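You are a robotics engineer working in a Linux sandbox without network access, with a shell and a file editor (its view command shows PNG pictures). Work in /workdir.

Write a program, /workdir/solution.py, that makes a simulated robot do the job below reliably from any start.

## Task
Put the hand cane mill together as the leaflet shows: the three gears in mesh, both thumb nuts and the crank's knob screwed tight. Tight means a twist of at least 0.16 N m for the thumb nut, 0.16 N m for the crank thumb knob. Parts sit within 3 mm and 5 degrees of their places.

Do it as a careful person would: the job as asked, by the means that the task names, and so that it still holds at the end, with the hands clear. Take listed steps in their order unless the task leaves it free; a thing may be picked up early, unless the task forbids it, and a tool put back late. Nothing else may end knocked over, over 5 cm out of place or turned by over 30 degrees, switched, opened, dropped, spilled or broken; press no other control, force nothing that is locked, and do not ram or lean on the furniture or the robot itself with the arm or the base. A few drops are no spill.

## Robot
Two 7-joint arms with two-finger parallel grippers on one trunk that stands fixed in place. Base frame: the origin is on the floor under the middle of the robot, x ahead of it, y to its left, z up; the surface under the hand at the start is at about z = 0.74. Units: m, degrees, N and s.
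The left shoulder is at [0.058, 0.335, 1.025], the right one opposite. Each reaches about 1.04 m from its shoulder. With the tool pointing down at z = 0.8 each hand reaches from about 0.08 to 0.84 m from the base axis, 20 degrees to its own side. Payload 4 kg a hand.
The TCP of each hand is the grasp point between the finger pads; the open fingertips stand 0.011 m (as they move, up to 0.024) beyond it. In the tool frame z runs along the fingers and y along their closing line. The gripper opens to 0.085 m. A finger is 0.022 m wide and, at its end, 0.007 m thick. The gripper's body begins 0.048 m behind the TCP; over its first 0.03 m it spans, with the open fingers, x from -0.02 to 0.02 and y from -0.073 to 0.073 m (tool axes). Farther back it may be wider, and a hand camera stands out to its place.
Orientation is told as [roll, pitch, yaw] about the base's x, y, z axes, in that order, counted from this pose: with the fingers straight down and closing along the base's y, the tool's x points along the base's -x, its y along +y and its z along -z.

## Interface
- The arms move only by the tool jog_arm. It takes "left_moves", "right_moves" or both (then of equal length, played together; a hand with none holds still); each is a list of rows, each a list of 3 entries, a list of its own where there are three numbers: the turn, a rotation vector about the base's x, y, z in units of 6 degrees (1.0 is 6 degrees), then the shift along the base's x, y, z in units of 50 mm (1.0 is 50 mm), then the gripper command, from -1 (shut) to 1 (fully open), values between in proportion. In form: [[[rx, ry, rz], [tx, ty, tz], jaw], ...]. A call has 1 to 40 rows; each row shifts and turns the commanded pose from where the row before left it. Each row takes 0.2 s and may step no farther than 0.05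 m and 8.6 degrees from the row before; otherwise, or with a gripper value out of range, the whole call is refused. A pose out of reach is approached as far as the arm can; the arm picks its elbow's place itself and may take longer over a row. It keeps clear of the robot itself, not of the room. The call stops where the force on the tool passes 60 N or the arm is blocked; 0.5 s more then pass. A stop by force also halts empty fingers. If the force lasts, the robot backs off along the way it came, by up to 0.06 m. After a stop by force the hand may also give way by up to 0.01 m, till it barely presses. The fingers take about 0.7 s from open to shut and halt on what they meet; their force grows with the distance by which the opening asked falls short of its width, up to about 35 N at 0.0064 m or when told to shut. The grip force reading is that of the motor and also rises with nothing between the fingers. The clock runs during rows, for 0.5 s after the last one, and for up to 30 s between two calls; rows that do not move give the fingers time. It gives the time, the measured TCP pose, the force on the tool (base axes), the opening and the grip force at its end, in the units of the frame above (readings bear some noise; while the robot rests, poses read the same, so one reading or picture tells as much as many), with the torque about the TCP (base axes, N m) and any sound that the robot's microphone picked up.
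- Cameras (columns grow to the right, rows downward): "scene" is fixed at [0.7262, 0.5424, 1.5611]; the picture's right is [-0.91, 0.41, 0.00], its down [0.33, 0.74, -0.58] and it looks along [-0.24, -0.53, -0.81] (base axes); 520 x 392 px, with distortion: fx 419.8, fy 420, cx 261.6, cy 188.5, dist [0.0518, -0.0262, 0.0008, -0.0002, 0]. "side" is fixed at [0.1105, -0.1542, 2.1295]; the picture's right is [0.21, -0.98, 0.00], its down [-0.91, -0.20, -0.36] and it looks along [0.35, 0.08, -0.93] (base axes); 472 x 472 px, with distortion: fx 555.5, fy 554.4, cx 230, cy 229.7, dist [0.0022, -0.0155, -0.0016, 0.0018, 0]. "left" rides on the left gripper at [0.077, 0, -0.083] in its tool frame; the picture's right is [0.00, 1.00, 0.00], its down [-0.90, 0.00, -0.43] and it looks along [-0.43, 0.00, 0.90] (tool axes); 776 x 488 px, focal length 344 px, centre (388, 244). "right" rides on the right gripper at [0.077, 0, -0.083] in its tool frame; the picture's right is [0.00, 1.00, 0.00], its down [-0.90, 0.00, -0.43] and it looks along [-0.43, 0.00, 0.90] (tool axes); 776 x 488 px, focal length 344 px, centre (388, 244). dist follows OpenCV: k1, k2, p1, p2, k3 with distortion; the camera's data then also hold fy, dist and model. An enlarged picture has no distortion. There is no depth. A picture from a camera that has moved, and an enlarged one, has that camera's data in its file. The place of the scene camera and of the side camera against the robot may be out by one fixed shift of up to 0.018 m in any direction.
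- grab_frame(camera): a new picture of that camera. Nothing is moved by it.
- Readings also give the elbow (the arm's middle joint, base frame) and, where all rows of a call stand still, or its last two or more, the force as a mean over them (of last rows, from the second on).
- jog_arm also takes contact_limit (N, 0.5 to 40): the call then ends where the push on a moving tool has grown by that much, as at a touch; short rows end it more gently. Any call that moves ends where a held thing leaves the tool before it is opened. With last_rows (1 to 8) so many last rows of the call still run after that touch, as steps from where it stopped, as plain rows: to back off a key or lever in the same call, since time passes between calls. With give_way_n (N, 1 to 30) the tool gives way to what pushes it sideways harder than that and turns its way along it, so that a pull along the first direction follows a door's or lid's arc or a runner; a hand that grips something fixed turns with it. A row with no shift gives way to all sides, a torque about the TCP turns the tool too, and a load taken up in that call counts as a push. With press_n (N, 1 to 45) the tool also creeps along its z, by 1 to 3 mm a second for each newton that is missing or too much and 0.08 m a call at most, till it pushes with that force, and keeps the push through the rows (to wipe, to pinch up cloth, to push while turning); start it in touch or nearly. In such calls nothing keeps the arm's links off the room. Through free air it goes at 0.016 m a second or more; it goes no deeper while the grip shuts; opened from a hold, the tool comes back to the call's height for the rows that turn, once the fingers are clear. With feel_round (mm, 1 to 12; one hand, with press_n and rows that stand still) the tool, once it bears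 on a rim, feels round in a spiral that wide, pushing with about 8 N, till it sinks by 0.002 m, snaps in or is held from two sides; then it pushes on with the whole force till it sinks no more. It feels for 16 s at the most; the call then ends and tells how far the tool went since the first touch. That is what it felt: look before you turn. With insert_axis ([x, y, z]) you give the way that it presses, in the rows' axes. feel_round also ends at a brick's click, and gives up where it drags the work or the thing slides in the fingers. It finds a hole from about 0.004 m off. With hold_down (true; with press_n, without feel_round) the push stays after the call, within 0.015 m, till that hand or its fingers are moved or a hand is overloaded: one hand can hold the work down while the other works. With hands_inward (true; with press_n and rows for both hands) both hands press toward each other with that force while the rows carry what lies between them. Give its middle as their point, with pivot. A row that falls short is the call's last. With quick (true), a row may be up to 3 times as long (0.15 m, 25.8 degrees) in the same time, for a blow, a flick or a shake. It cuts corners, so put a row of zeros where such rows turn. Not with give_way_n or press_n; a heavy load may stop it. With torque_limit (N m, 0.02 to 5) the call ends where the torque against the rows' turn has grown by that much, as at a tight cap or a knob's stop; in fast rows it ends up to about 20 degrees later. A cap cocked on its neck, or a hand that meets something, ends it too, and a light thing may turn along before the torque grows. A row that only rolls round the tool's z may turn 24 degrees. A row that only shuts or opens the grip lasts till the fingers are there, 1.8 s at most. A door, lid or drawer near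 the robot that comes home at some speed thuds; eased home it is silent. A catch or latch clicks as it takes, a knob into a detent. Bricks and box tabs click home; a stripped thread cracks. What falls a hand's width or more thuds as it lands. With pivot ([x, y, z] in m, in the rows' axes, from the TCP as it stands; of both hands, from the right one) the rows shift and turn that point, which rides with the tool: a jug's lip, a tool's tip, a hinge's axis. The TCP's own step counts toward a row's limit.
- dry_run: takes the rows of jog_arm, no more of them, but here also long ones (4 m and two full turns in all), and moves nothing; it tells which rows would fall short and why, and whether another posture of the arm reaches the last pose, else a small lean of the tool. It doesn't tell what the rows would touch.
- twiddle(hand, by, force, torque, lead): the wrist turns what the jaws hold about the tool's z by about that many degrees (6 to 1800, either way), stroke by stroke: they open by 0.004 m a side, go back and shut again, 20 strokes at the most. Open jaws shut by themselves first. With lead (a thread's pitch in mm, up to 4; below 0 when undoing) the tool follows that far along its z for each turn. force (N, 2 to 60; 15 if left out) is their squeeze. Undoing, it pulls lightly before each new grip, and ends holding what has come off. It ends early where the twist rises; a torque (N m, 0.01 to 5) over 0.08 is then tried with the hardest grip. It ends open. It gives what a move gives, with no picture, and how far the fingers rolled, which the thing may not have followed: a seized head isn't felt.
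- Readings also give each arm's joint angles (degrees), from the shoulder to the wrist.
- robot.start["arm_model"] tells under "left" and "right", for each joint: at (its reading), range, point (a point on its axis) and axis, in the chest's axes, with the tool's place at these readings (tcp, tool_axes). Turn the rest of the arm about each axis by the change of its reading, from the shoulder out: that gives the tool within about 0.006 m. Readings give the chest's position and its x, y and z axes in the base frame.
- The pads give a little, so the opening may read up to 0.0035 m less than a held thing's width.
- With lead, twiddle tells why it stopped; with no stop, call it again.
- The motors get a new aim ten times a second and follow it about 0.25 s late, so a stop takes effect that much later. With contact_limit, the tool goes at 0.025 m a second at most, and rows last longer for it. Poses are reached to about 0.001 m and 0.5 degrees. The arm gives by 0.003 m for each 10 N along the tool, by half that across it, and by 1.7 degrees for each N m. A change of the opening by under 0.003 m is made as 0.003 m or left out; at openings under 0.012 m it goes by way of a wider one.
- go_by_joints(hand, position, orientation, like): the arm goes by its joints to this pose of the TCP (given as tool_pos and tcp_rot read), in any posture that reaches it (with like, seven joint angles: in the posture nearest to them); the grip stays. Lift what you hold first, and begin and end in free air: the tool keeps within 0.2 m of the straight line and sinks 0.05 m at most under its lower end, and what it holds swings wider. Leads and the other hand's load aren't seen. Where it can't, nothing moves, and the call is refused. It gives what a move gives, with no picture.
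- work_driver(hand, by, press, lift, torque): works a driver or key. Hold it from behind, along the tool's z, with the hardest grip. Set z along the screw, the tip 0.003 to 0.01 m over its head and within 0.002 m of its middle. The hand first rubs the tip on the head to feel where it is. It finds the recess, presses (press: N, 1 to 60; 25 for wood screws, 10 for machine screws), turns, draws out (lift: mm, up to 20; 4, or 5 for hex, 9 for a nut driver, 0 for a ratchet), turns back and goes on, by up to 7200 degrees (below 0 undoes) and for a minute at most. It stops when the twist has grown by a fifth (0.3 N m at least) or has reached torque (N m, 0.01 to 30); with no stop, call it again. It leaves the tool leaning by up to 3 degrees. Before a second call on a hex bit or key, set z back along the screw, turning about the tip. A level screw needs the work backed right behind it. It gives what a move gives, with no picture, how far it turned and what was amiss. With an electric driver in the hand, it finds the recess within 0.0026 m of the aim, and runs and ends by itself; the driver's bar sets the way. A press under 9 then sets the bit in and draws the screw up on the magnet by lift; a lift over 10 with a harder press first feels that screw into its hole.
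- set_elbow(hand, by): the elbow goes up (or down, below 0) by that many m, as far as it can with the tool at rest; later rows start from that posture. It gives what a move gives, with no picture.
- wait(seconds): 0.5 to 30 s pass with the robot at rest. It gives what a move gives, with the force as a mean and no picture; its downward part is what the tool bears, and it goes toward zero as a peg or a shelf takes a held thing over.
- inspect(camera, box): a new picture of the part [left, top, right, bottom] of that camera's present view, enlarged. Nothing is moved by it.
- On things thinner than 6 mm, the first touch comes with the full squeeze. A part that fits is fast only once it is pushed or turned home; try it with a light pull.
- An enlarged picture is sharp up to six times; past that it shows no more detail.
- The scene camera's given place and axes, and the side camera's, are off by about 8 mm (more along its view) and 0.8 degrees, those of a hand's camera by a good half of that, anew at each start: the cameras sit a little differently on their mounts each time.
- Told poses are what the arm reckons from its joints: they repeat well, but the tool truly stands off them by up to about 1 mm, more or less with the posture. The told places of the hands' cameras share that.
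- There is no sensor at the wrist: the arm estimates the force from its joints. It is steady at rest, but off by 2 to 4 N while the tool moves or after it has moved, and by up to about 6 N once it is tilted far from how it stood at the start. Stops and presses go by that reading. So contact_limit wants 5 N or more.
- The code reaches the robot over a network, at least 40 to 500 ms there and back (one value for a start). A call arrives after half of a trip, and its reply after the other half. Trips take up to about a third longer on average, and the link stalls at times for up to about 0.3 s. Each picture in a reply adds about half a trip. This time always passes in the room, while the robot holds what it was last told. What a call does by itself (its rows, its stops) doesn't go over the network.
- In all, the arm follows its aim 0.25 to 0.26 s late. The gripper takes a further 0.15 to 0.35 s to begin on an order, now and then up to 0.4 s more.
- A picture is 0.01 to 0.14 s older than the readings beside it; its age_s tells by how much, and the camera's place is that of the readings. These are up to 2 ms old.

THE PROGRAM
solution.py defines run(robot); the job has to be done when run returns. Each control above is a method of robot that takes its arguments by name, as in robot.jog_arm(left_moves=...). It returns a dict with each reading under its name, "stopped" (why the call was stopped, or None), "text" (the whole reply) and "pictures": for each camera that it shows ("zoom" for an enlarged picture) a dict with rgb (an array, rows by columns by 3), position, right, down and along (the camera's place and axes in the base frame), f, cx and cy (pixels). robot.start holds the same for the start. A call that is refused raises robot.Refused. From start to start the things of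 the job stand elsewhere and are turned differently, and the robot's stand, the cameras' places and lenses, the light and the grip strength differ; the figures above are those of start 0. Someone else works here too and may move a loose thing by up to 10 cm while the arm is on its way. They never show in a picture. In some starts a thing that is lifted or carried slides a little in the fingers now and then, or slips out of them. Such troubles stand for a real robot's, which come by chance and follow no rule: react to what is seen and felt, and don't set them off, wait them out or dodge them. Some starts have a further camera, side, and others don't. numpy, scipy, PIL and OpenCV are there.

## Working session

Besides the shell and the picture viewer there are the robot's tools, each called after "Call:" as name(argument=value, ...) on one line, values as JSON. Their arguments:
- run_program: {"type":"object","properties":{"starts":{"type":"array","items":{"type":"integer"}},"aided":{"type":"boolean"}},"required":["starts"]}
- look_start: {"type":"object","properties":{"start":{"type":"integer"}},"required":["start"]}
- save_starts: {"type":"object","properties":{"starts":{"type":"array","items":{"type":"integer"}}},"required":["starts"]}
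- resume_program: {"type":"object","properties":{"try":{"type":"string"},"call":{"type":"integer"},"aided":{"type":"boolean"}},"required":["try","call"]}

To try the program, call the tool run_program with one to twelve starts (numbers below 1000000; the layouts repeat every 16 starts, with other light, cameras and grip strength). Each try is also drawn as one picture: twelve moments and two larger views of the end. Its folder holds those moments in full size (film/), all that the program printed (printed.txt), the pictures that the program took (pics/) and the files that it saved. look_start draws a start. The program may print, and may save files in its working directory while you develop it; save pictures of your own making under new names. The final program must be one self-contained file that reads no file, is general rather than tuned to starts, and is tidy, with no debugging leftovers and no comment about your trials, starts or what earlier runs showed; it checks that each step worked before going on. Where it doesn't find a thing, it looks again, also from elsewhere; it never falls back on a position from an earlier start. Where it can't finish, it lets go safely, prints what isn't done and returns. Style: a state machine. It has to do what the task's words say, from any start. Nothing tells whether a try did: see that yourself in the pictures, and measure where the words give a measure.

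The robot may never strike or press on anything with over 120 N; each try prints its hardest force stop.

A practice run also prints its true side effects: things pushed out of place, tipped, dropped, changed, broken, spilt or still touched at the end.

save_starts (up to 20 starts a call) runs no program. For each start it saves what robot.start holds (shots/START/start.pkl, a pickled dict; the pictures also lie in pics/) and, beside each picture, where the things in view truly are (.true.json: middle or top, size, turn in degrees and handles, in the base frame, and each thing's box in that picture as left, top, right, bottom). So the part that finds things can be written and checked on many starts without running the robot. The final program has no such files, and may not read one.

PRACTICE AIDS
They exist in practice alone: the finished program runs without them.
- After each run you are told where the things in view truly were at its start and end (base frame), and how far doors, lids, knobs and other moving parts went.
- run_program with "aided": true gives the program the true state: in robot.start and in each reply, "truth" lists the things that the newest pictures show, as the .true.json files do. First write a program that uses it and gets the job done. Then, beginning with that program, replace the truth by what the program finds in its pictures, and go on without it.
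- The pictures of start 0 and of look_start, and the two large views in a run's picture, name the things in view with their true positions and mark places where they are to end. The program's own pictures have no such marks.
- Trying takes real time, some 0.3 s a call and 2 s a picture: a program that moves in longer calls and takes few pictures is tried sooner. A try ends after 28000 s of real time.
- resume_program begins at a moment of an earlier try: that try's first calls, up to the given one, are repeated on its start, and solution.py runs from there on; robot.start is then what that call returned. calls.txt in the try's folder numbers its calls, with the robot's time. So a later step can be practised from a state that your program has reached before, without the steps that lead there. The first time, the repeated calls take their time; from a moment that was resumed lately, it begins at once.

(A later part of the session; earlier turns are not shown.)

```bash
cd /workdir; cat src/10_geometry.py src/30_vision.py src/32_search.py
```

```text
# ---------------------------------------------------------------- geometry

MM = 0.001
UP = np.array([0.0, 0.0, 1.0])


def unit(v):
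    v = np.asarray(v, float)
    return v / np.maximum(np.linalg.norm(v, axis=-1, keepdims=True), 1e-12)


def turn(axis, degrees):
    return Rotation.from_rotvec(unit(axis) * np.radians(degrees)).as_matrix()


def turn_z(degrees):
    return turn(UP, degrees)


def rotvec(R):
    """A rotation as a vector whose length is its angle in degrees."""
    return Rotation.from_matrix(R).as_rotvec(degrees=True)


def angle_between(a, b):
    return np.degrees(np.arccos(np.clip(unit(a) @ unit(b), -1, 1)))


def shortest_turn(a, b):
    """The smallest rotation that takes direction a to direction b."""
    axis = np.cross(a, b)
    if np.linalg.norm(axis) < 1e-9:
        axis = np.cross(a, [1, 0.3, 0.1])
    return turn(axis, angle_between(a, b))


def wrap(angle, period=360.0):
    return (angle + period / 2) % period - period / 2


class Pose:
    """A rigid transform: axes as the columns of R, origin at p."""

    def __init__(self, p=(0, 0, 0), R=None):
        self.p = np.array(p, float)
        self.R = np.eye(3) if R is None else np.array(R, float)

    def __matmul__(self, other):
        return Pose(self.R @ other.p + self.p, self.R @ other.R)

    def __call__(self, points):
        return np.asarray(points) @ self.R.T + self.p

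    def local(self, points):
        return (np.asarray(points) - self.p) @ self.R

    def inverse(self):
        return Pose(-self.R.T @ self.p, self.R.T)

    def shifted(self, by):
        return Pose(self.p + by, self.R)

    def raised(self, by):
        return self.shifted(UP * by)

    def turned(self, R, about):
        return Pose(R @ (self.p - about) + about, R @ self.R)

    def spun(self, degrees):
        """Turned about its own z."""
        return Pose(self.p, self.R @ turn_z(degrees))

    def towards(self, other, share):
        swing = Rotation.from_rotvec(rotvec(other.R @ self.R.T) * share, degrees=True)
        return Pose(self.p + (other.p - self.p) * share, swing.as_matrix() @ self.R)

    def gap(self, other):
        """Distance in m and angle in degrees to another pose."""
        return np.linalg.norm(other.p - self.p), np.linalg.norm(rotvec(other.R @ self.R.T))

    @property
    def axis(self):
        return self.R[:, 2]

    @property
    def yaw(self):
        return np.degrees(np.arctan2(self.R[1, 0], self.R[0, 0]))

    @property
    def tilt(self):
        return angle_between(self.axis, UP)


def at_mm(x=0.0, y=0.0, z=0.0, yaw=0.0):
    return Pose(np.array([x, y, z]) * MM, turn_z(yaw))


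def slab_span(origin, ray, low, high):
    ray = np.where(np.abs(ray) < 1e-9, 1e-9, ray)
    a, b = (low - origin) / ray, (high - origin) / ray
    return np.minimum(a, b), np.maximum(a, b)


class Rod:
    """A cylinder along z (sizes in mm)."""

    def __init__(self, radius, z0, z1, at=(0, 0)):
        self.r, self.z0, self.z1, self.at = radius * MM, z0 * MM, z1 * MM, np.array(at) * MM

    def distance(self, P):
        radial = np.hypot(P[..., 0] - self.at[0], P[..., 1] - self.at[1]) - self.r
        axial = np.maximum(self.z0 - P[..., 2], P[..., 2] - self.z1)
        outside = np.hypot(np.maximum(radial, 0), np.maximum(axial, 0))
        return outside + np.minimum(np.maximum(radial, axial), 0)

    def span(self, P, rays):
        """Where rays from P enter and leave."""
        o, d = P[:, :2] - self.at, rays[:, :2]
        a, b = np.maximum((d * d).sum(1), 1e-12), (o * d).sum(1)
        root = np.sqrt(np.maximum(b * b - a * ((o * o).sum(1) - self.r ** 2), 0))
        t0, t1 = slab_span(P[:, 2], rays[:, 2], self.z0, self.z1)
        return np.maximum(t0, (-b - root) / a), np.minimum(t1, (-b + root) / a)

    def skin(self, step):
        a = np.linspace(0, 2 * np.pi, max(8, int(2 * np.pi * self.r / step)), endpoint=False)
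        rim = self.at + self.r * np.column_stack([np.cos(a), np.sin(a)])
        heights = np.linspace(self.z0, self.z1, 2 + int((self.z1 - self.z0) / step))
        return np.vstack([np.column_stack([rim, np.full(len(rim), z)]) for z in heights])


class Block:
    """A box given by its ranges in a frame of its own (sizes in mm)."""

    def __init__(self, x, y, z, frame=None):
        self.low, self.high = np.sort(np.array([x, y, z]) * MM).T
        self.frame = frame or Pose()

    def distance(self, P):
        Q = self.frame.local(P)
        q = np.maximum(self.low - Q, Q - self.high)
        return np.linalg.norm(np.maximum(q, 0), axis=-1) + np.minimum(q.max(-1), 0)

    def span(self, P, rays):
        t0, t1 = slab_span(self.frame.local(P), rays @ self.frame.R, self.low, self.high)
        return t0.max(1), t1.min(1)

    def skin(self, step):
        ticks = [np.linspace(a, b, 2 + int((b - a) / step)) for a, b in zip(self.low, self.high)]
        grid = np.stack(np.meshgrid(*ticks), -1).reshape(-1, 3)
        return self.frame(grid[((grid == self.low) | (grid == self.high)).any(1)])


class Shape:
    """A rigid thing: solids that hide and collide, and the edges that a camera sees of it."""

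    def __init__(self, spacing=1.5):
        self.spacing = spacing
        self.solids, self.voids, self.walls = [], [], []
        self.points, self.tangents = np.zeros((0, 3)), np.zeros((0, 3))

    def count(self, length):
        return max(2, int(round(length / self.spacing)))

    def add_edge(self, points, tangents):
        self.points = np.vstack([self.points, points * MM])
        self.tangents = np.vstack([self.tangents, np.broadcast_to(tangents, points.shape)])

    def line(self, a, b):
        a, b = np.array(a, float), np.array(b, float)
        n = self.count(np.linalg.norm(b - a))
        self.add_edge(a + np.outer((np.arange(n) + 0.5) / n, b - a), unit(b - a))

    def loop(self, corners):
        for a, b in zip(corners, np.roll(corners, -1, axis=0)):
            self.line(a, b)

    def ring(self, radius, z, at=(0, 0), sparse=1):
        n = max(12, self.count(2 * np.pi * radius / sparse))
        a = np.linspace(0, 2 * np.pi, n, endpoint=False)
        c, s = np.cos(a), np.sin(a)
        self.add_edge(np.column_stack([at[0] + radius * c, at[1] + radius * s, np.full(n, z)]),
                      np.column_stack([-s, c, np.zeros(n)]))

    def wall(self, radius, z0, z1, at=(0, 0)):
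        """A round wall, which shows as two lines that depend on the viewpoint."""
        n = self.count(z1 - z0)
        heights = z0 + (z1 - z0) * (np.arange(n) + 0.5) / n
        self.walls.append((np.array(at) * MM, radius * MM, heights * MM))

    def rod(self, radius, z0, z1, at=(0, 0), rings=(0, 1)):
        self.solids.append(Rod(radius, z0, z1, at))
        self.wall(radius, z0, z1, at)
        for end in rings:
            self.ring(radius, (z0, z1)[end], at)

    def bore(self, radius, z0, z1, at=(0, 0), rings=(0, 1)):
        self.voids.append(Rod(radius, z0 - 0.05, z1 + 0.05, at))
        for end in rings:
            self.ring(radius, (z0, z1)[end], at)

    def rectangle(self, x, y, z, frame=None):
        corners = np.array([[x[0], y[0], z], [x[1], y[0], z], [x[1], y[1], z], [x[0], y[1], z]])
        corners = (frame or Pose())(corners * MM) / MM
        self.loop(corners)
        return corners

    def block(self, x, y, z, frame=None):
        self.solids.append(Block(x, y, z, frame))
        for a, b in zip(self.rectangle(x, y, z[0], frame), self.rectangle(x, y, z[1], frame)):
            self.line(a, b)

    def edges(self, eye):
        """Edge points and their directions as seen from eye, hidden ones included."""
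        points, tangents = [self.points], [self.tangents]
        for at, radius, heights in self.walls:
            d = eye[:2] - at
            if np.hypot(*d) < 1.2 * radius:
                continue
            for side in (-1, 1):
                a = np.arctan2(d[1], d[0]) + side * np.arccos(radius / np.hypot(*d))
                xy = at + radius * np.array([np.cos(a), np.sin(a)])
                points.append(np.column_stack([np.tile(xy, (len(heights), 1)), heights]))
                tangents.append(np.tile(UP, (len(heights), 1)))
        return np.vstack(points), np.vstack(tangents)

    def hides(self, P, eye, graze=0.5 * MM):
        """Which of the points P this shape hides from eye."""
        rays, reach = unit(eye - P), np.linalg.norm(eye - P, axis=1)
        gaps = [void.span(P, rays) for void in self.voids]
        hidden = np.zeros(len(P), bool)
        for solid in self.solids:
            t0, t1 = solid.span(P, rays)
            t0, t1 = np.maximum(t0, 0), np.minimum(t1, reach)
            if not (t1 - t0 > graze).any():
                continue
            for a, b in gaps:
                t0 = np.where((a <= t0 + 0.1 * MM) & (b > a), np.maximum(t0, b), t0)
                t1 = np.where((b >= t1 - 0.1 * MM) & (b > a), np.minimum(t1, a), t1)
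            hidden |= t1 - t0 > graze
        return hidden

    def distance(self, P):
        return np.min([solid.distance(P) for solid in self.solids], axis=0)

    def skin(self):
        return np.vstack([solid.skin(5 * MM) for solid in self.solids])

    def middle(self):
        return (self.skin.min(0) + self.skin.max(0)) / 2

    def radius(self):
        return np.linalg.norm(self.skin - self.middle, axis=1).max()


# ---------------------------------------------------------------- fitting shapes to pictures

def nearest_rotation(M):
    u, _, vt = np.linalg.svd(M)
    return u @ vt


def sample(image, uv, interpolation=cv2.INTER_LINEAR):
    """The image's values at points given as an array of shape (rows, columns, 2)."""
    return cv2.remap(image, np.ascontiguousarray(uv, np.float32), None, interpolation)


class Mount:
    """How a hand's camera truly sits, as against its told place."""

    def __init__(self):
        self.error = Pose()


class View:
    """One picture of a hand's camera, with whatever stood in the way when it was taken."""

    def __init__(self, picture, mount, blockers=()):
        self.rgb, self.mount, self.blockers = picture["rgb"], mount, list(blockers)
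        axes = np.column_stack([picture["right"], picture["down"], picture["along"]])
        self.told = Pose(picture["position"], nearest_rotation(axes))
        self.f, self.centre = picture["f"], np.array([picture["cx"], picture["cy"]]) - 0.5
        self.size = np.array(self.rgb.shape[1::-1])

    @property
    def camera(self):
        return self.told @ self.mount.error

    def slopes(self):
        """Colour gradients along the picture's columns and rows, in units of its grain."""
        tones = cv2.GaussianBlur(np.sqrt(self.rgb.astype(np.float32) + 12), (0, 0), 0.9)
        gx, gy = cv2.Sobel(tones, -1, 1, 0), cv2.Sobel(tones, -1, 0, 1)
        grain = max(float(np.median(np.linalg.norm(gx[::4, ::4], axis=2))), 0.2)
        return gx / grain, gy / grain

    def forget_slopes(self):
        self.__dict__.pop("slopes", None)

    def project(self, P):
        C = self.camera.local(P)
        return self.centre + self.f * C[..., :2] / np.maximum(C[..., 2:], 1e-4)

    def inside(self, uv, margin=3):
        return ((uv > margin) & (uv < self.size - 1 - margin)).all(-1)

    def on_level(self, uv, z):
        """The points at height z that show at these pixels."""
        camera = self.camera
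        xy = (np.asarray(uv, float) - self.centre) / self.f
        rays = np.concatenate([xy, np.ones_like(xy[..., :1])], -1) @ camera.R.T
        return camera.p + rays * ((z - camera.p[2]) / np.minimum(rays[..., 2:], -1e-6))

    def shows(self, P, others=()):
        """Which of the points are in the picture and not behind something."""
        seen, eye = self.inside(self.project(P)), self.camera.p
        for shape, pose in self.blockers + list(others):
            if not seen.any():
                break
            rays, to_middle = unit(P[seen] - eye), pose(shape.middle) - eye
            if np.linalg.norm(np.cross(rays, to_middle), axis=1).min() < shape.radius:
                seen[seen] = ~shape.hides(pose.local(P[seen]), pose.local(eye))
        return seen

    def visible_edges(self, shape, pose, others=()):
        points, tangents = shape.edges(pose.local(self.camera.p))
        seen = self.shows(pose(points), [(shape, pose), *others])
        return points[seen], tangents[seen]


class Matches:
    """The steps in brightness that lie across a shape's edges in one view."""

    CHOICES = 4

    def __init__(self, view, shape, pose, reach, others=()):
        self.view = view
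        points, tangents = view.visible_edges(shape, pose, others)
        uv = view.project(pose(points))
        along = view.project(pose(points + tangents * 0.2 * MM)) - uv
        depth = view.camera.local(pose(points))[:, 2]
        keep = np.linalg.norm(along, axis=1) > 0.25 * 0.2 * MM * view.f / depth
        self.points, self.uv, along = points[keep], uv[keep], unit(along[keep])
        self.normal = along[:, ::-1] * [1, -1]
        self.count = len(self.points)
        if self.count:
            self.pixel = float(np.median(depth)) / view.f
            self.find_steps(along, int(np.clip(reach / self.pixel, 4, 60)))

    def find_steps(self, along, reach):
        offsets = np.arange(-reach, reach + 1)
        line = self.uv[:, None] + offsets[:, None] * self.normal[:, None]
        gx, gy = (sum(sample(g, line + s * along[:, None]) for s in (-1.3, 0, 1.3)) / 3
                  for g in self.view.slopes)
        nx, ny = self.normal[:, 0, None, None], self.normal[:, 1, None, None]
        across = np.linalg.norm(gx * nx + gy * ny, axis=2)
        askew = np.linalg.norm(gy * nx - gx * ny, axis=2)
        before, here, after = across[:, :-2], across[:, 1:-1], across[:, 2:]
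        clean = np.maximum(here - 1.6 * askew[:, 1:-1] - 1.5, 0)
        strength = np.where((here > before) & (here >= after), clean / (clean + 2.5), 0)
        place = offsets[1:-1] + 0.5 * (after - before) / np.maximum(2 * here - before - after, 1e-6)
        order = np.argsort(-strength * (1 - 0.4 * np.abs(offsets[1:-1]) / reach), 1)[:, :self.CHOICES]
        self.offsets = np.take_along_axis(place, order, 1)
        self.strength = np.take_along_axis(strength, order, 1)

    def residuals(self, pose, tolerance):
        """Per edge point: the way to its likeliest step in m, and the weight of that match."""
        moved = ((self.view.project(pose(self.points)) - self.uv) * self.normal).sum(1)
        misses = (self.offsets - moved[:, None]) * self.pixel
        weights = self.strength * np.exp(-0.5 * (misses / max(tolerance, 0.8 * self.pixel)) ** 2)
        best = np.arange(self.count), weights.argmax(1)
        return misses[best], weights[best]

    def sensitivities(self, pose):
        """Edge points in the camera's frame, and how their shifts show across the edges."""
        C = self.view.camera.local(pose(self.points))
        slope = np.column_stack([self.normal, -(self.normal * C[:, :2]).sum(1) / C[:, 2]])
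        return C, slope * (self.pixel * self.view.f / C[:, 2:])

    def pose_jacobian(self, pose):
        slope = self.sensitivities(pose)[1] @ self.view.camera.R.T
        return np.hstack([slope, np.cross(pose(self.points) - pose.p, slope)])

    def camera_jacobian(self, pose):
        C, slope = self.sensitivities(pose)
        return -np.hstack([slope, np.cross(C, slope)])

    def noise(self, tolerance):
        return np.sqrt(max(self.count / 60, 1)) * max(tolerance / 2, 0.4 * self.pixel)


def nudged(pose, step):
    return Pose(pose.p + step[:3], Rotation.from_rotvec(step[3:]).as_matrix() @ pose.R)


def difference(pose, origin):
    return np.concatenate([pose.p - origin.p, np.radians(rotvec(pose.R @ origin.R.T))])


def stiffness(shift_mm, turn_degrees, axes=np.eye(3)):
    """The inverse covariance of a pose that is known to these deviations along these axes."""
    K = np.zeros((6, 6))
    K[:3, :3] = axes @ np.diag((np.ones(3) * shift_mm * MM) ** -2) @ axes.T
    K[3:, 3:] = axes @ np.diag(np.radians(np.ones(3) * turn_degrees) ** -2) @ axes.T
    return K


def stages(start_mm, end_mm=0.15):
    n = max(2, int(np.ceil(np.log(start_mm / end_mm) / np.log(2.2))) + 1)
    return np.geomspace(start_mm, end_mm, n) * MM


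Fit = collections.namedtuple("Fit", "pose support count")


def support(matches, pose, tolerance=0.3 * MM):
    """The share of the edge points in view that the pictures bear out, and their number."""
    weights = [m.residuals(pose, tolerance)[1] for m in matches if m.count]
    count = sum(map(len, weights))
    return (float(np.concatenate(weights).mean()) if count else 0.0), count


def fit_pose(shape, pose, views, known, start_mm=2.0, others=(), prior=None, end_mm=0.15):
    """Move a shape until its edges lie on those in the views; known holds it near the prior."""
    prior, matches = prior or pose, []
    for tolerance in stages(start_mm, end_mm):
        matches = [m for m in (Matches(v, shape, pose, 2.5 * tolerance, others) for v in views)
                   if m.count]
        for _ in range(4):
            H, g = known.copy(), -known @ difference(pose, prior)
            for m in matches:
                misses, weights = m.residuals(pose, tolerance)
                J = m.pose_jacobian(pose)
                weighted = J.T * (weights / m.noise(tolerance) ** 2)
                H += weighted @ J
                g += weighted @ misses
            pose = nudged(pose, np.linalg.solve(H, g))
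    return Fit(pose, *support(matches, pose, max(2 * end_mm, 0.3) * MM))


# ---------------------------------------------------------------- searching for shapes

BINS = 8


class EdgeMap:
    """A view at a coarse scale: how much each pixel looks like an edge of each direction."""

    def __init__(self, view, depth, pixel=0.8 * MM):
        self.view = view
        scale = min(1.0, depth / view.f / pixel)
        size = np.round(view.size * scale).astype(int)
        small = cv2.resize(view.rgb, tuple(size), interpolation=cv2.INTER_AREA)
        self.f, self.centre = view.f * scale, (view.centre + 0.5) * scale - 0.5
        self.width, self.height = size
        tones = cv2.GaussianBlur(np.sqrt(small.astype(np.float32) + 12), (0, 0), 0.7)
        gx, gy = cv2.Sobel(tones, -1, 1, 0), cv2.Sobel(tones, -1, 0, 1)
        a, b = (gx * gx - gy * gy).sum(2), 2 * (gx * gy).sum(2)
        power, heading = (a * a + b * b) ** 0.25, 0.5 * np.arctan2(b, a)
        grid = np.stack(np.meshgrid(np.arange(size[0]), np.arange(size[1])), -1)
        step = np.stack([np.cos(heading), np.sin(heading)], -1)
        ridge = (power >= sample(power, grid + step)) & (power >= sample(power, grid - step))
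        clean = np.maximum(power - 2 * max(np.median(power), 0.3), 0)
        strength = (ridge * clean / (clean + 1.5)).astype(np.float32)
        self.free = self.free_of_blockers(scale)
        self.maps = np.stack([self.spread(strength, heading, k) * self.free for k in range(BINS)])
        self.busy = cv2.dilate(strength * self.free, np.ones((9, 9)))

    @staticmethod
    def spread(strength, heading, k):
        off = np.abs(wrap(heading - k * np.pi / BINS, np.pi)) / (np.pi / BINS)
        near = strength * np.clip(1.7 - off, 0, 1).astype(np.float32)
        wide = np.maximum(0.85 * cv2.dilate(near, np.ones((3, 3))), 0.5 * cv2.dilate(near, np.ones((5, 5))))
        wide = np.maximum(near, wide)
        return wide - 0.6 * cv2.GaussianBlur(wide, (0, 0), 7)

    def free_of_blockers(self, scale):
        free = np.ones((self.height, self.width), np.uint8)
        for shape, pose in self.view.blockers:
            for solid in shape.solids:
                P = pose(solid.skin(10 * MM))
                P = P[self.view.camera.local(P)[:, 2] > 0.02]
                if len(P) > 3:
                    hull = cv2.convexHull(np.round(self.view.project(P) * scale).astype(np.int32))
                    cv2.fillConvexPoly(free, hull, 0)
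        free = cv2.erode(free, np.ones((5, 5)), borderValue=0)
        return free.astype(np.float32)

    def pixels(self, C):
        """Flat pixel indices for points in the camera's frame, clipped to the blank border."""
        zoom = np.float32(self.f) / np.maximum(C[2], np.float32(0.01))
        u = np.clip(C[0] * zoom + np.float32(self.centre[0] + 0.5), 0, self.width - 1)
        v = np.clip(C[1] * zoom + np.float32(self.centre[1] + 0.5), 0, self.height - 1)
        return v.astype(np.int32) * self.width + u.astype(np.int32)

    def lookup(self, image, P):
        return image.ravel()[self.pixels(self.view.camera.local(P).T.astype(np.float32))]

    def score(self, shape, poses, shifts):
        """Mean edge response, and the share in view, for each pose moved by each shift."""
        camera = self.view.camera
        outlines = [outline(shape, pose.local(camera.p)) for pose in poses]
        P = camera.local(np.array([pose(points) for pose, (points, _) in zip(poses, outlines)]))
        T = np.array([tangents @ pose.R.T for pose, (_, tangents) in zip(poses, outlines)]) @ camera.R
        along = T[..., :2] - P[..., :2] / P[..., 2:] * T[..., 2:]
        bins = np.round(np.arctan2(along[..., 0], -along[..., 1]) * BINS / np.pi).astype(np.int32) % BINS
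        P, shifts = P.astype(np.float32), (shifts @ camera.R).astype(np.float32)
        index = self.pixels([P[..., k, None] + shifts[:, k] for k in range(3)])
        share = self.free.ravel()[index].mean(1)
        total = self.maps.ravel()[index + bins[..., None] * (self.width * self.height)].mean(1)
        return total / np.maximum(share, 0.6), share


def outline(shape, eye):
    """A fixed number of the edge points that show from about this viewpoint."""
    offset = eye - shape.middle
    key = tuple(np.round(unit(offset) * 7).astype(int)), int(round(2 * np.log2(np.linalg.norm(offset))))
    return outline_from(shape, *key)


@functools.lru_cache(maxsize=None)
def outline_from(shape, direction, octave):
    eye = shape.middle + unit(direction) * 2 ** (octave / 2)
    points, tangents = shape.edges(eye)
    seen = ~shape.hides(points, eye) & (np.abs((tangents * unit(eye - points)).sum(1)) < 0.96)
    chosen = np.flatnonzero(seen)[np.linspace(0, seen.sum() - 1, 64).astype(int)]
    return points[chosen], tangents[chosen]


def grid_shifts(half_width, step):
    ticks = np.arange(-round(half_width / step), round(half_width / step) + 1) * step
    x, y = np.meshgrid(ticks, ticks)
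    return np.column_stack([x.ravel(), y.ravel(), np.zeros(x.size)])


def joint_score(maps, shape, poses, shifts):
    """The score over several views, those that fit best counting most; zero where none sees."""
    total = np.zeros((len(poses), len(shifts)))
    weight, best = total.copy(), total.copy()
    for edge_map in maps:
        score, share = edge_map.score(shape, poses, shifts)
        counts = np.clip(2.5 * share - 1, 0, 1)
        total += counts * score
        weight += counts
        best = np.maximum(best, counts * score)
    doubt = 0.3 if len(maps) > 1 else 1e-3
    return 0.75 * total / (weight + doubt) + 0.25 * best


def best_placings(maps, shape, poses, shifts, count=1, apart=6 * MM):
    """The best few of the shifted poses, no two of them alike, with their scores."""
    chunk = max(1, 6000 // len(shifts))
    score = np.vstack([joint_score(maps, shape, poses[k:k + chunk], shifts)
                       for k in range(0, len(poses), chunk)])
    probes = shape.skin[::max(1, len(shape.skin) // 12)]
    found = []
    for flat in np.argsort(-score, axis=None)[:60 * count]:
        i, j = np.unravel_index(flat, score.shape)
        pose = poses[i].shifted(shifts[j])
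        if all(np.abs(pose(probes) - other(probes)).max() > apart for _, other in found):
            found.append((float(score[i, j]), pose))
        if len(found) == count:
            break
    return found


def align(shape, poses, views, half_width, known, count=1, others=(), end_mm=0.15):
    """Search about the given poses, level with them, and fit the best placings closely."""
    middle = poses[0](shape.middle)
    step = max(1.0 * MM, half_width / 14)
    maps = [EdgeMap(v, np.linalg.norm(middle - v.camera.p), 0.55 * step) for v in views]
    placings = best_placings(maps, shape, poses, grid_shifts(half_width, step), count, 2.5 * step)
    fits = [fit_pose(shape, pose, views, known, max(1.2, step / MM), others, end_mm=end_mm)
            for _, pose in placings]
    return max(fits, key=lambda fit: fit.support)
```

```bash
cd /workdir; for f in dev/base.py dev/measure.py dev/m_base.py dev/m_parts.py dev/t2.py dev/t3.py dev/xlib.py dev/mont.py; do echo "=== $f"; cat $f; done
```

```text
=== dev/base.py
import sys,os,glob,json,functools,itertools,pickle
import numpy as np, cv2
from scipy.spatial.transform import Rotation
from PIL import Image
np.set_printoptions(precision=4,suppress=True,linewidth=160)
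def load(*prefixes):
    g={}
    exec("import functools,itertools,enum,dataclasses,numpy as np,cv2\nfrom scipy.spatial.transform import Rotation\nfrom scipy import ndimage",g)
    for f in sorted(glob.glob('/workdir/src/*.py')):
        if not prefixes or os.path.basename(f)[:2] in prefixes: exec(compile(open(f).read(),f,'exec'),g)
    return g
def pics(run):
    return sorted(f for f in glob.glob(f'/workdir/runs/{run}/pics/*.png') if '/000_' not in f)
def readpic(f):
    d=json.load(open(f[:-4]+'.json')); d['rgb']=np.array(Image.open(f).convert('RGB')); return d
=== dev/measure.py
import collections,builtins
from base import *
import base
_g={}
exec("import functools,itertools,enum,dataclasses,collections,numpy as np,cv2\nfrom scipy.spatial.transform import Rotation\nfrom scipy import ndimage",_g)
for f in sorted(glob.glob('/workdir/src/[1-4]*.py')): exec(compile(open(f).read(),f,'exec'),_g)
globals().update({k:v for k,v in _g.items() if not k.startswith('__')})
_orig=Shape.count
def frozen(builder,params,seq=None):
    rec=[]
    def count(self,l):
        n=_orig(self,l) if seq is None else seq[len(rec)]
        rec.append(n); return n
    Shape.count=count
    try: s=builder(**params)
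    finally: Shape.count=_orig
    return s,rec
def bundle(builder,params,free,bodies,start=2.0,end=0.1,cam=False,perview=False,known=None,verbose=True,ps=3):
    """bodies: list of [pose,views]; returns params"""
    params=dict(params); known=stiffness(20,10) if known is None else known
    priors=[b[0] for b in bodies]; p0=dict(params)
    mounts=list({id(v.mount):v.mount for b in bodies for v in b[1]}.values()) if cam else []
    allv=[v for b in bodies for v in b[1]] if perview else []
    for v in allv:
        if not hasattr(v,'told0'): v.told0=v.told
    nb=6*len(bodies); nf=len(free); n=nb+nf+6*len(mounts)+6*len(allv)
    for tol in np.repeat(stages(start,end),3):
        s,seq=frozen(builder,params)
        ds=[frozen(builder,{**params,k:params[k]+0.01},seq)[0] for k in free]
        H=np.zeros((n,n)); g=np.zeros(n); stat=[]
        for bi,(pose,views) in enumerate(bodies):
            H[6*bi:6*bi+6,6*bi:6*bi+6]+=known; g[6*bi:6*bi+6]-=known@difference(pose,priors[bi])
            for v in views:
                m=Matches(v,s,pose,2.5*tol)
                if not m.count: continue
                r,w=m.residuals(pose,tol); J=np.zeros((m.count,n)); Jp=m.pose_jacobian(pose); J[:,6*bi:6*bi+6]=Jp
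                eye=pose.local(v.camera.p); P0=s.edges(eye)[0]
                from scipy.spatial import cKDTree
                idx=cKDTree(P0).query(m.points)[1]
                for k,d in enumerate(ds):
                    P1=d.edges(eye)[0]
                    if len(P1)==len(P0): J[:,nb+k]=(((P1-P0)[idx]@pose.R.T)*Jp[:,:3]).sum(1)/0.01
                if cam: k=nb+nf+6*mounts.index(v.mount); J[:,k:k+6]=m.camera_jacobian(pose)
                if perview: k=nb+nf+6*len(mounts)+6*allv.index(v); J[:,k:k+6]=m.camera_jacobian(pose)
                W=J.T*(w/m.noise(tol)**2); H+=W@J; g+=W@r; stat.append(w.mean())
        for k,name in enumerate(free): H[nb+k,nb+k]+=1/ps**2; g[nb+k]-=(params[name]-p0[name])/ps**2
        for i,mt in enumerate(mounts):
            k=nb+nf+6*i; K=stiffness(5,0.6); H[k:k+6,k:k+6]+=K; g[k:k+6]-=K@difference(mt.error,Pose())
        for i,v in enumerate(allv):
            k=nb+nf+6*len(mounts)+6*i; K=stiffness(0.3,0.05); H[k:k+6,k:k+6]+=K; g[k:k+6]-=K@difference(v.told0.inverse()@v.told,Pose())
        x=np.linalg.solve(H,g)
        for bi,b in enumerate(bodies): b[0]=nudged(b[0],x[6*bi:6*bi+6])
        for k,name in enumerate(free): params[name]+=x[nb+k]
        for i,mt in enumerate(mounts): k=nb+nf+6*i; mt.error=mt.error@nudged(Pose(),x[k:k+6])
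        for i,v in enumerate(allv): k=nb+nf+6*len(mounts)+6*i; v.told=v.told@nudged(Pose(),x[k:k+6])
    sd=np.sqrt(np.diag(np.linalg.inv(H)))
    if verbose:
        print(' '.join(f'{k}={params[k]:.2f}({sd[nb+i]:.2f})' for i,k in enumerate(free)))
        print('support',np.round(stat,2))
        for b in bodies: print('pose',b[0].p*1000,'yaw %.2f tilt %.2f'%(b[0].yaw,b[0].tilt))
        for mt in mounts: print('mount',mt.error.p*1000,rotvec(mt.error.R))
    return params
def overlay(view,items,scale=1,crop=False,others=()):
    im=cv2.resize(view.rgb,None,fx=scale,fy=scale,interpolation=cv2.INTER_CUBIC).copy(); U=[]
    for s,pose in items:
        P,T=view.visible_edges(s,pose,others)
        uv=(view.project(pose(P))+0.5)*scale-0.5; U.append(uv)
        for u in uv: cv2.circle(im,(int(round(u[0]*8)),int(round(u[1]*8))),6,(255,0,255),-1,cv2.LINE_AA,3)
    if crop and sum(map(len,U)):
        U=np.vstack(U); a=np.maximum(U.min(0)-25,0).astype(int); b=(U.max(0)+25).astype(int); im=im[a[1]:b[1],a[0]:b[0]]
    return im
def sheet(ims,cols,out='/tmp/a.png',width=None):
    rows=[]
    for i in range(0,len(ims),cols):
        r=ims[i:i+cols]; h=max(x.shape[0] for x in r)
        rows.append(np.hstack([np.pad(x,((0,h-x.shape[0]),(0,2),(0,0))) for x in r]))
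    w=max(r.shape[1] for r in rows)
    M=np.vstack([np.pad(r,((0,2),(0,w-r.shape[1]),(0,0))) for r in rows])
    if width and M.shape[1]>width: M=cv2.resize(M,None,fx=width/M.shape[1],fy=width/M.shape[1],interpolation=cv2.INTER_AREA)
    Image.fromarray(M).save(out)
=== dev/m_base.py
from measure import *
def mk(fx=-18,fy=31.5,rx=17.5,hr=10.4,sy=83,sr=4,sh=98,kx=33,ky=50,ka=-48,kl=19,kw=6,kh=10,il=16.4,iw=3.4,sx=0):
    s=Shape(1.5)
    s.solids.append(Block((-70,70),(-108,108),(-20,0)))
    for at in ((fx,fy),(fx,-fy),(rx,0)): s.ring(hr,0,at)
    for y in (-sy,sy): s.rod(sr,0,sh,(sx,y),rings=())
    fr=at_mm(kx,ky,0,ka)
    s.rectangle((-kl,kl),(-kw,kw),kh,fr); s.rectangle((-il,il),(-iw,iw),kh,fr)
    return s
if __name__=='__main__':
    P=pics('004_start0'); mt=Mount()
    V=[View(readpic(f),mt) for f in P[:11]]
    # triangulate base from the dark holes by eye: show with the guess
    pose=Pose([0.678,-0.125,0.77])
    sheet([overlay(V[k],[(mk(),pose)]) for k in (0,4,5,9)],2,width=1200)
=== dev/m_parts.py
from measure import *
import inspect
def defaults(f): return {k:v.default for k,v in inspect.signature(f).parameters.items()}
def bush(R=14,r=10,h=20,z=12,b=7.3,c=8.3,cz=1,lc=1):
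    s=Shape(1); s.rod(R,z,h); s.rod(r,lc,z,rings=(0,)); s.bore(b,0,h-cz,rings=(1,)); s.bore(c,h-cz,h,rings=(1,)); return s
def gear(R=27,root=19,t=10,hub=11,h=22,sq=5.4,w0=2.7,w1=2.3,r1=23.5,w2=1.0):
    s=Shape(1.0); s.rod(hub,t,h); s.solids.append(Rod(root,0,t))
    s.rectangle((-sq,sq),(-sq,sq),h)
    r0=np.sqrt(root**2-w0**2)
    for k in range(12):
        fr=at_mm(yaw=30*k); s.solids.append(Block((r0-1,R-0.5),(-1.2,1.2),(0,t),fr)); s.solids.append(Block((r0-1,r1),(-w1,w1),(0,t),fr))
        for z in (0,t):
            pts=[np.array(p) for p in [(r0,-w0,z),(r1,-w1,z),(R,-w2,z),(R,w2,z),(r1,w1,z),(r0,w0,z)]]
            pts=[fr.R@p for p in pts]+[turn_z(30*k+30)@pts[0]]
            for a,b in zip(pts,pts[1:]): s.line(a,b)
    return s
def nut(R=14.8,h=14,b=4.3):
    s=Shape(1); s.rod(R,0,h); s.bore(b,0,h); return s
def knob(R=15.7,h=20,z=6,r=9,b=3.3):
    s=Shape(1); s.rod(R,z,h); s.rod(r,0,z,rings=(0,)); s.bore(b,0,h); return s
def sleeve(R=9,h=70,b=4.5):
    s=Shape(1); s.rod(R,0,h); s.bore(b,0,h); return s
def roller(j=7,ce=5.6,cz=2,z0=16,z1=76,R=22,v=20.3,g0=19,gp=6,zj=88,sq=5,zs=107,top=110,tq=3.5,long=0,th=3,tt=134,vo=3,Re=22):
    s=Shape(1.2); s.rod(j,cz,z0); s.ring(ce,0); s.solids.append(Rod(ce,0,cz)); s.solids.append(Rod(v,z0,z1))
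    s.ring(Re,z0); s.ring(Re,z1)
    for k in range(10):
        s.ring(R,g0+gp*k,sparse=2); s.solids.append(Rod(R-0.3,g0+gp*k-.3,g0+gp*k+.3))
        if k<9: s.ring(v,g0+gp*k+vo,sparse=2)
    s.rod(j,z1,zj); s.block((-sq,sq),(-sq,sq),(zj,zs)); s.rectangle((-tq,tq),(-tq,tq),top); s.solids.append(Block((-tq,tq),(-tq,tq),(zs,top)))
    if long: s.rod(th,top,tt,rings=(1,))
    return s
def bridge(L=98,W=29,t=10,fx=-18.23,fy=31.49,rx=18,hr=7.7,sy=83.5,sr=4.7,sx=0):
    s=Shape(1.5); s.block((-W,W),(-L,L),(0,t))
    for at in ((fx,fy),(fx,-fy),(rx,0)): s.bore(hr,0,t,at)
    for y in (-sy,sy): s.bore(sr,0,t,(sx,y))
    return s
def guide(W=16,T=3,h=62,w=10.5,a=22,b=46):
    s=Shape(1); s.block((-W,W),(-T,T),(0,h)); s.voids.append(Block((-w,w),(-T-.1,T+.1),(a,b)))
    for y in (-T,T):
        for x in (-w,w): s.line((x,y,a+4),(x,y,b-4))
        for z in (a,b): s.line((-w+4,y,z),(w-4,y,z))
    return s
def crank(hub=11,hh=12,sq=5.4,W=8,z0=1,z1=9,end=-83,hx=-75,hr=9,ht=56,hc=6.5,hz=52,cx=55,cr=15.5,c1=18,c2=24,ct=11,c0=3):
    s=Shape(1.2); s.rod(hub,0,hh); s.rectangle((-sq,sq),(-sq,sq),hh); s.solids.append(Block((-W,W),(end,cx),(z0,z1)))
    for x in (-W,W):
        for z in (z0,z1): s.line((x,end,z),(x,-10,z)); s.line((x,10,z),(x,cx-14,z))
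    s.rod(hr,z1+4,hz,(0,hx),rings=()); s.ring(hc,ht,(0,hx)); s.rod(cr,c0,c1,(0,cx)); s.ring(ct,c2,(0,cx)); s.solids.append(Rod(ct,c1,c2,(0,cx)))
    return s
if __name__=='__main__':
    mr=Mount(); mr.error=Pose(np.array([-1.2,0.8,4.4])*MM,Rotation.from_rotvec([.38,-.67,-.1],degrees=True).as_matrix()); ml=Mount()
    P=pics('003_start0'); V=[View(readpic(f),mr if k<14 else ml) for k,f in enumerate(P)]
    ims=[]
    def go(b,free,pose,ks,p={},start=2.5,known=None,show=(0,1)):
        print('==',b.__name__)
        p={**defaults(b),**p}; B=[[pose,[V[k] for k in ks]]]
        bundle(b,p,[],B,start=start,end=0.5,perview=True,verbose=False,known=known)
        p=bundle(b,p,free.split(),B,start=1.2,end=0.08,perview=True,known=known)
        for k in show: ims.append(overlay(B[0][1][k],[(b(**p),B[0][0])],1,True))
    K=stiffness(3,(0.3,0.3,10))
    go(gear,'root t hub h sq w0 w1 r1 w2',Pose([.446,-.266,.74],turn_z(167)),[4,5],known=K)
    go(nut,'h b',Pose([.551,-.291,.748]),[6,7],known=K)
    go(bridge,'W t fx fy rx hr sy sr sx',Pose([.768,-.395,.756]),[10,11],known=K,show=())
    go(crank,'hub hh sq W z0 z1 end hx hr ht hc cx cr c1 c2 ct c0',Pose([.663,-.341,.748]),[8,9],known=K)
    sheet(ims,2,width=1300)
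=== dev/t2.py
from m_base import *
import inspect,time
P0={k:v.default for k,v in inspect.signature(mk).parameters.items()}
P0.update(fx=-18,fy=31,rx=18,hr=10.35,sy=82,sr=4,kx=31,ky=50,ka=-41,kl=19.55,kw=6.4,kh=10,il=16.4,iw=3.35,sh=80)
S=mk(**P0); out={}
def calib(V,pose,mt,verbose=True):
    fits=[align(S,[pose],[v],0.012,stiffness(8,1.5),2) for v in V]
    inc=[v.camera.inverse()@f.pose for v,f in zip(V,fits)]
    from scipy.optimize import least_squares
    def res(x):
        e=nudged(Pose(),x[:6]); b=Pose(x[6:9],turn_z(x[9]))
        r=[difference(v.told@e@c,b)/np.r_[[.0005]*3,[np.radians(.15)]*3] for v,c in zip(V,inc)]
        return np.concatenate(r+[x[:3]/.005,x[3:6]/.01])
    s=least_squares(res,np.r_[np.zeros(6),pose.p,0],loss='soft_l1',x_scale='jac')
    mt.error=nudged(Pose(),s.x[:6]); b=Pose(s.x[6:9],turn_z(s.x[9]))
    if verbose:
        print('sup',np.round([f.support for f in fits],2)); print(' mount',mt.error.p*1000,rotvec(mt.error.R),'base',b.p*1000,round(b.yaw,2))
        R=s.fun[:6*len(V)].reshape(-1,6); print(' rms',np.sqrt((R**2).mean(0))*np.r_[[.5]*3,[.15]*3])
    return b
if __name__=='__main__':
  for run in ('004_start0','004_start16','004_start32'):
    P=pics(run); mt=Mount(); t=time.time()
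    V=[View(readpic(f),mt) for f in P[:11]]
    b=calib(V,Pose([0.678,-0.13,0.77]),mt); out[run]=(mt.error.p,mt.error.R); 
    p=bundle(mk,P0,'hr sr kx ky ka kl kw kh il iw'.split(),[[b,V]],start=.8,end=0.12,perview=True)
  pickle.dump(out,open('mounts.pkl','wb'))
=== dev/t3.py
from measure import *
from xlib import rpy
from m_parts import defaults
M=pickle.load(open('mounts.pkl','rb'))
def told_mount(s,h):
    p=s['pictures'][h]; return Pose(s[h+'_tool_pos'],rpy(*s[h+'_tcp_rot'])).inverse()@Pose(p['position'],nearest_rotation(np.column_stack([p['right'],p['down'],p['along']])))
def pads(yi=43.4,yo=50,z0=-26.5,z1=9,xf=11):
    s=Shape(0.8)
    for g in (-1,1):
        for y in (yi,yo): s.line((xf,g*y,z0+1),(xf,g*y,z1-2))
        for z in (z0,z1): s.line((xf,g*(yi+1),z),(xf,g*(yo-1),z))
    s.solids.append(Block((0,1),(0,1),(-100,-99)))
    return s
if __name__=='__main__':
  ims=[]
  for n in (16,32):
    s=pickle.load(open(f'/workdir/shots/{n}/start.pkl','rb')); tm=told_mount(s,'right')
    mt=Mount(); mt.error=Pose(*M[f'004_start{n}'])
    print('told',tm.p*1000,'true',(tm@mt.error).p*1000)
    for k,w in ((11,85.05),(12,55.2),(13,30.35)):
        v=View(readpic(pics(f'004_start{n}')[k]),mt); tool=v.told@tm.inverse()
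        tip=11+np.sqrt(57.15**2-(w/2-5.5)**2)-43.6
        p=dict(yi=w/2+.9,yo=w/2+7.3,z0=tip-37.5,z1=tip-1,xf=11); B=[[tool,[v]]]
        p=bundle(pads,p,['yi','yo','z0','z1'],B,start=1.5,end=.2,known=stiffness((0.01,3,.01),.01),verbose=False)
        print(w,'yi %.2f yo %.2f z0 %.2f z1 %.2f'%(p['yi']-w/2,p['yo']-w/2,p['z0']-tip,p['z1']-tip),(tool.inverse()@B[0][0]).p*1000)
        if n==32 and k!=12: ims.append(overlay(v,[(pads(**p),B[0][0])],2.2,True))
  sheet(ims,2,width=1400)
=== dev/xlib.py
import numpy as np, pickle
from scipy.spatial.transform import Rotation as Rot
R0=np.diag([-1.,1,-1])
CAMP=np.array([0.077,0,-0.083]); a_=np.radians(25.5)
CAMR=np.array([[0,1,0],[-np.cos(a_),0,-np.sin(a_)],[-np.sin(a_),0,np.cos(a_)]]).T
def rpy(r,p,y): return Rot.from_euler('xyz',[r,p,y],degrees=True).as_matrix()@R0
class X:
    def __init__(s,robot):
        s.r=robot; s.last=robot.start; s.jaw={'left':1,'right':1}; s.n=0
    def pose(s,h): return np.array(s.last[h+'_tool_pos']),rpy(*s.last[h+'_tcp_rot'])
    def move(s,h,p,R=None,jaw=None,step=0.04,rstep=8,**kw):
        p0,R0_=s.pose(h)
        if R is None: R=R0_
        if jaw is not None: s.jaw[h]=jaw
        d=np.array(p)-p0; rv=Rot.from_matrix(R@R0_.T).as_rotvec(degrees=True)
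        n=max(1,int(np.ceil(max(np.linalg.norm(d)/step,np.linalg.norm(rv)/rstep))))
        rows=[[list(rv/n/6),list(d/n/0.05),s.jaw[h]]]*n
        while rows:
            s.last=s.r.jog_arm(**{h+'_moves':rows[:40]},**kw); rows=rows[40:]
            if s.last['stopped']: print('STOP',s.last['stopped']); break
        return s.last
    def look(s,h,t,dist,tilt,yaw=0,field=None,tag=''):
        R=rpy(0,25.5-tilt,yaw); Rc=R@CAMR
        c=np.array(t)-Rc[:,2]*dist
        p=c-R@CAMP
        s.move(h,p,R)
        e=np.linalg.norm(s.pose(h)[0]-p)
        if field:
            w=min(776,344*field/dist); hh=w*488/776
            s.r.inspect(camera=h,box=[388-w/2,244-hh/2,388+w/2,244+hh/2])
        else: s.r.grab_frame(camera=h)
        s.n+=1
        if e>0.004: print(s.n,tag,h,np.round(p,3),'err %.4f'%e)
=== dev/mont.py
import sys,glob
from PIL import Image
def mont(files,cols,out,scale=1.0):
    ims=[Image.open(f).convert('RGB') for f in files]
    w=max(i.width for i in ims); h=max(i.height for i in ims)
    M=Image.new('RGB',(w*cols,h*((len(ims)+cols-1)//cols)))
    for k,i in enumerate(ims): M.paste(i,((k%cols)*w,(k//cols)*h))
    if scale!=1: M=M.resize((int(M.width*scale),int(M.height*scale)),Image.LANCZOS)
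    M.save(out)
if __name__=='__main__':
    import os; os.path.exists('/tmp/a.png') and os.remove('/tmp/a.png')
    d,cols,scale=sys.argv[1],int(sys.argv[2]),float(sys.argv[3])
    al=sorted(f for f in glob.glob(d+'/pics/*.png') if '/000_' not in f); fs=[al[int(n)] for n in sys.argv[4:]]
    mont(fs,cols,'/tmp/a.png',scale)
```

View /workdir/start0/pics/000_side.png

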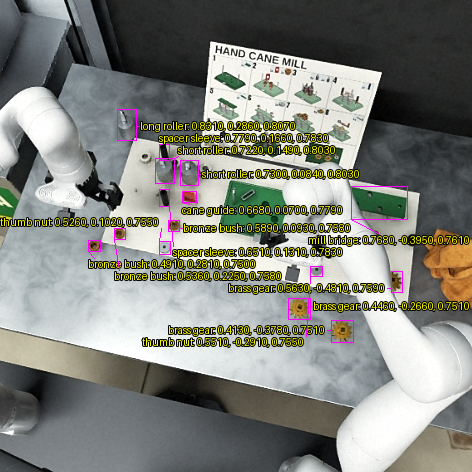

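```bash
cd /workdir; head -40 truth_all.txt; cat solution.py
```

```text
--- 0 [0.4978, 0.2179, 1.0629] [0.4999, -0.214, 1.0047] [-0.1, -0.1, 0.0] [0.0, 0.0, 0.0] [0.0002, 0.0001, 1.0248] ['scene', 'right', 'left', 'side']
   brass gear [0.413, -0.378, 0.751] [0.054, 0.054, 0.022] -174.0 0 [0.74, 0.762] 
   brass gear [0.446, -0.266, 0.751] [0.054, 0.054, 0.022] 167.0 0 [0.74, 0.762] 
   brass gear [0.563, -0.481, 0.759] [0.054, 0.054, 0.022] -90.0 0 [0.748, 0.77] 
   bronze bush [0.491, 0.281, 0.75] [0.028, 0.028, 0.02] 171.0 0 [0.74, 0.759] 
   bronze bush [0.536, 0.225, 0.758] [0.028, 0.028, 0.02] 165.0 0 [0.748, 0.767] 
   bronze bush [0.589, 0.093, 0.758] [0.028, 0.028, 0.02] 178.0 0 [0.748, 0.767] 
   cane guide [0.668, 0.07, 0.779] [0.032, 0.006, 0.062] -90.0 0 [0.748, 0.81] 
   long roller [0.831, 0.286, 0.807] [0.044, 0.044, 0.134] 102.0 0 [0.74, 0.874] 
   mill bridge [0.768, -0.395, 0.761] [0.196, 0.058, 0.01] -90.0 0 [0.756, 0.766] 
   mill crank [0.663, -0.349, 0.776] [0.154, 0.031, 0.056] -90.0 0 [0.748, 0.804] 
   short roller [0.722, 0.149, 0.803] [0.044, 0.044, 0.11] -92.0 0 [0.748, 0.858] 
   short roller [0.73, 0.084, 0.803] [0.044, 0.044, 0.11] -178.0 0 [0.748, 0.858] 
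   spacer sleeve [0.651, 0.131, 0.783] [0.018, 0.018, 0.07] -176.0 0 [0.748, 0.818] 
   spacer sleeve [0.779, 0.166, 0.783] [0.018, 0.018, 0.07] -54.0 0 [0.748, 0.818] 
   thumb nut [0.526, 0.102, 0.755] [0.03, 0.03, 0.014] 97.0 0 [0.748, 0.762] 
   thumb nut [0.551, -0.291, 0.755] [0.03, 0.03, 0.014] 53.0 0 [0.748, 0.762] 
--- 1 [0.5551, 0.3473, 0.9966] [0.4383, -0.1401, 1.0721] [0.0, -0.1, 0.0] [0.0, -0.1, 0.0] [0.0001, 0.0001, 1.0248] ['scene', 'right', 'left', 'side']
   brass gear [0.433, -0.317, 0.751] [0.054, 0.054, 0.022] 162.0 0 [0.74, 0.762] 
   brass gear [0.605, -0.369, 0.759] [0.054, 0.054, 0.022] 55.0 0 [0.748, 0.77] 
   brass gear [0.676, -0.516, 0.759] [0.054, 0.054, 0.022] 7.0 0 [0.748, 0.77] 
   bronze bush [0.52, -0.091, 0.75] [0.028, 0.028, 0.02] -15.0 180 [0.74, 0.76] 
   bronze bush [0.542, 0.147, 0.75] [0.028, 0.028, 0.02] -164.0 0 [0.74, 0.759] 
   bronze bush [0.626, 0.191, 0.758] [0.028, 0.028, 0.02] 8.0 0 [0.748, 0.767] 
   cane guide [0.718, 0.07, 0.779] [0.032, 0.006, 0.062] -90.0 0 [0.748, 0.81] 
   long roller [0.888, 0.269, 0.807] [0.044, 0.044, 0.134] 136.0 0 [0.74, 0.874] 
   mill bridge [0.818, -0.395, 0.761] [0.196, 0.058, 0.01] -90.0 0 [0.756, 0.766] 
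   mill crank [0.707, -0.329, 0.776] [0.154, 0.031, 0.056] -77.0 0 [0.748, 0.804] 
   short roller [0.722, 0.138, 0.803] [0.044, 0.044, 0.11] -106.0 0 [0.748, 0.858] 
   short roller [0.84, 0.012, 0.803] [0.044, 0.044, 0.11] 93.0 0 [0.748, 0.858] 
   spacer sleeve [0.696, 0.248, 0.783] [0.018, 0.018, 0.07] -4.0 0 [0.748, 0.818] 
   spacer sleeve [0.738, 0.262, 0.783] [0.018, 0.018, 0.07] -73.0 0 [0.748, 0.818] 
   thumb nut [0.445, -0.241, 0.747] [0.03, 0.03, 0.014] 63.0 0 [0.74, 0.754] 
   thumb nut [0.547, 0.0, 0.749] [0.03, 0.03, 0.014] -172.0 13 [0.738, 0.759] 
--- 2 [0.5068, 0.1971, 0.9951] [0.4872, -0.2416, 1.0087] [0.2, 0.1, -0.1] [0.0, -0.1, 0.0] [0.0002, 0.0, 1.025] ['scene', 'right', 'left', 'side']
   brass gear [0.388, -0.333, 0.751] [0.054, 0.054, 0.022] 14.0 0 [0.74, 0.762] 
   brass gear [0.489, -0.451, 0.759] [0.054, 0.054, 0.022] 162.0 0 [0.748, 0.77] 
   brass gear [0.545, -0.546, 0.759] [0.054, 0.054, 0.022] -95.0 0 [0.748, 0.77] 
   bronze bush [0.357, 0.081, 0.75] [0.028, 0.028, 0.02] 107.0 0 [0.74, 0.759] 
   bronze bush [0.442, 0.18, 0.75] [0.028, 0.028, 0.02] 113.0 0 [0.74, 0.759] 
import numpy as np, pickle
from scipy.spatial.transform import Rotation as Rot
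R0=np.diag([-1.,1,-1])
CAMP=np.array([0.077,0,-0.083]); a_=np.radians(25.5)
CAMR=np.array([[0,1,0],[-np.cos(a_),0,-np.sin(a_)],[-np.sin(a_),0,np.cos(a_)]]).T
def rpy(r,p,y): return Rot.from_euler('xyz',[r,p,y],degrees=True).as_matrix()@R0
class X:
    def __init__(s,robot):
        s.r=robot; s.last=robot.start; s.jaw={'left':1,'right':1}; s.n=0
    def pose(s,h): return np.array(s.last[h+'_tool_pos']),rpy(*s.last[h+'_tcp_rot'])
    def move(s,h,p,R=None,jaw=None,step=0.04,rstep=8,**kw):
        p0,R0_=s.pose(h)
        if R is None: R=R0_
        if jaw is not None: s.jaw[h]=jaw
        d=np.array(p)-p0; rv=Rot.from_matrix(R@R0_.T).as_rotvec(degrees=True)
        n=max(1,int(np.ceil(max(np.linalg.norm(d)/step,np.linalg.norm(rv)/rstep))))
        rows=[[list(rv/n/6),list(d/n/0.05),s.jaw[h]]]*n
        while rows:
            s.last=s.r.jog_arm(**{h+'_moves':rows[:40]},**kw); rows=rows[40:]
            if s.last['stopped']: print('STOP',s.last['stopped']); break
        return s.last
    def look(s,h,t,dist,tilt,yaw=0,field=None,tag=''):
        R=rpy(0,25.5-tilt,yaw); Rc=R@CAMR
        c=np.array(t)-Rc[:,2]*dist
        p=c-R@CAMP
        s.move(h,p,R)
        e=np.linalg.norm(s.pose(h)[0]-p)
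        if field:
            w=min(776,344*field/dist); hh=w*488/776
            s.r.inspect(camera=h,box=[388-w/2,244-hh/2,388+w/2,244+hh/2])
        else: s.r.grab_frame(camera=h)
        s.n+=1
        if e>0.004: print(s.n,tag,h,np.round(p,3),'err %.4f'%e)
def run(robot):
    x=X(robot)
    T={}
    for t in robot.start['truth']: T[tuple(t['centre'])]=t
    x.move('left',[0.4,0.36,1.0],rpy(0,0,0),jaw=-0.95)
    x.move('right',[0.36,-0.52,0.98],rpy(0,0,0),jaw=-0.95)
    def shot(h,p):
        x.move(h,p,rpy(0,0,0)); r=robot.grab_frame(camera=h)
        for t in r['truth']: T[tuple(t['centre'])]=t
    for p in [(.36,-.52),(.52,-.52),(.68,-.52),(.68,-.3),(.52,-.3),(.36,-.3),(.36,-.08),(.52,-.08),(.67,-.08)]: shot('right',[*p,0.98])
    g=[t for t in T.values() if t['name']=='cane guide'][0]['centre']
    B=[g[0]+0.011,g[1]-0.2,0.78]
    for tilt,yaw,d in [(28,0,.24),(35,-70,.24),(35,40,.24),(50,0,.25)]: x.look('right',B,d,tilt,yaw,0.27,'base')
    x.move('right',[0.36,-0.52,1.0],rpy(0,0,0))
    for p in [(.36,.32),(.52,.32),(.70,.32),(.68,.12),(.52,.12),(.36,.12)]: shot('left',[*p,0.98])
    for tilt,yaw,d in [(50,-30,.33),(45,0,.3),(55,-45,.33)]: x.look('left',B,d,tilt,yaw,0.27,'base')
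    x.move('left',[0.45,0.2,1.0],rpy(0,0,0),jaw=1)
    for t in T.values():
        if t['tilt']>60 and t['centre'][1]>-0.1 and t['tilt']<100:
            for tilt,yaw in ((30,0),(45,35)):
                x.look('left',t['centre'],0.27,tilt,yaw,0.2 if 'roller' in t['name'] else 0.1,t['name'])
    pickle.dump(list(T.values()),open('truth.pkl','wb'))
```

```bash
cd /workdir; python3 dev/mont.py runs/003_start0 3 0.6 6 7 12 13 17 18 && cp /tmp/a.png /tmp/b.png && python3 dev/mont.py runs/004_start0 2 0.8 16 15 0 5
```

```text
(no output)
```

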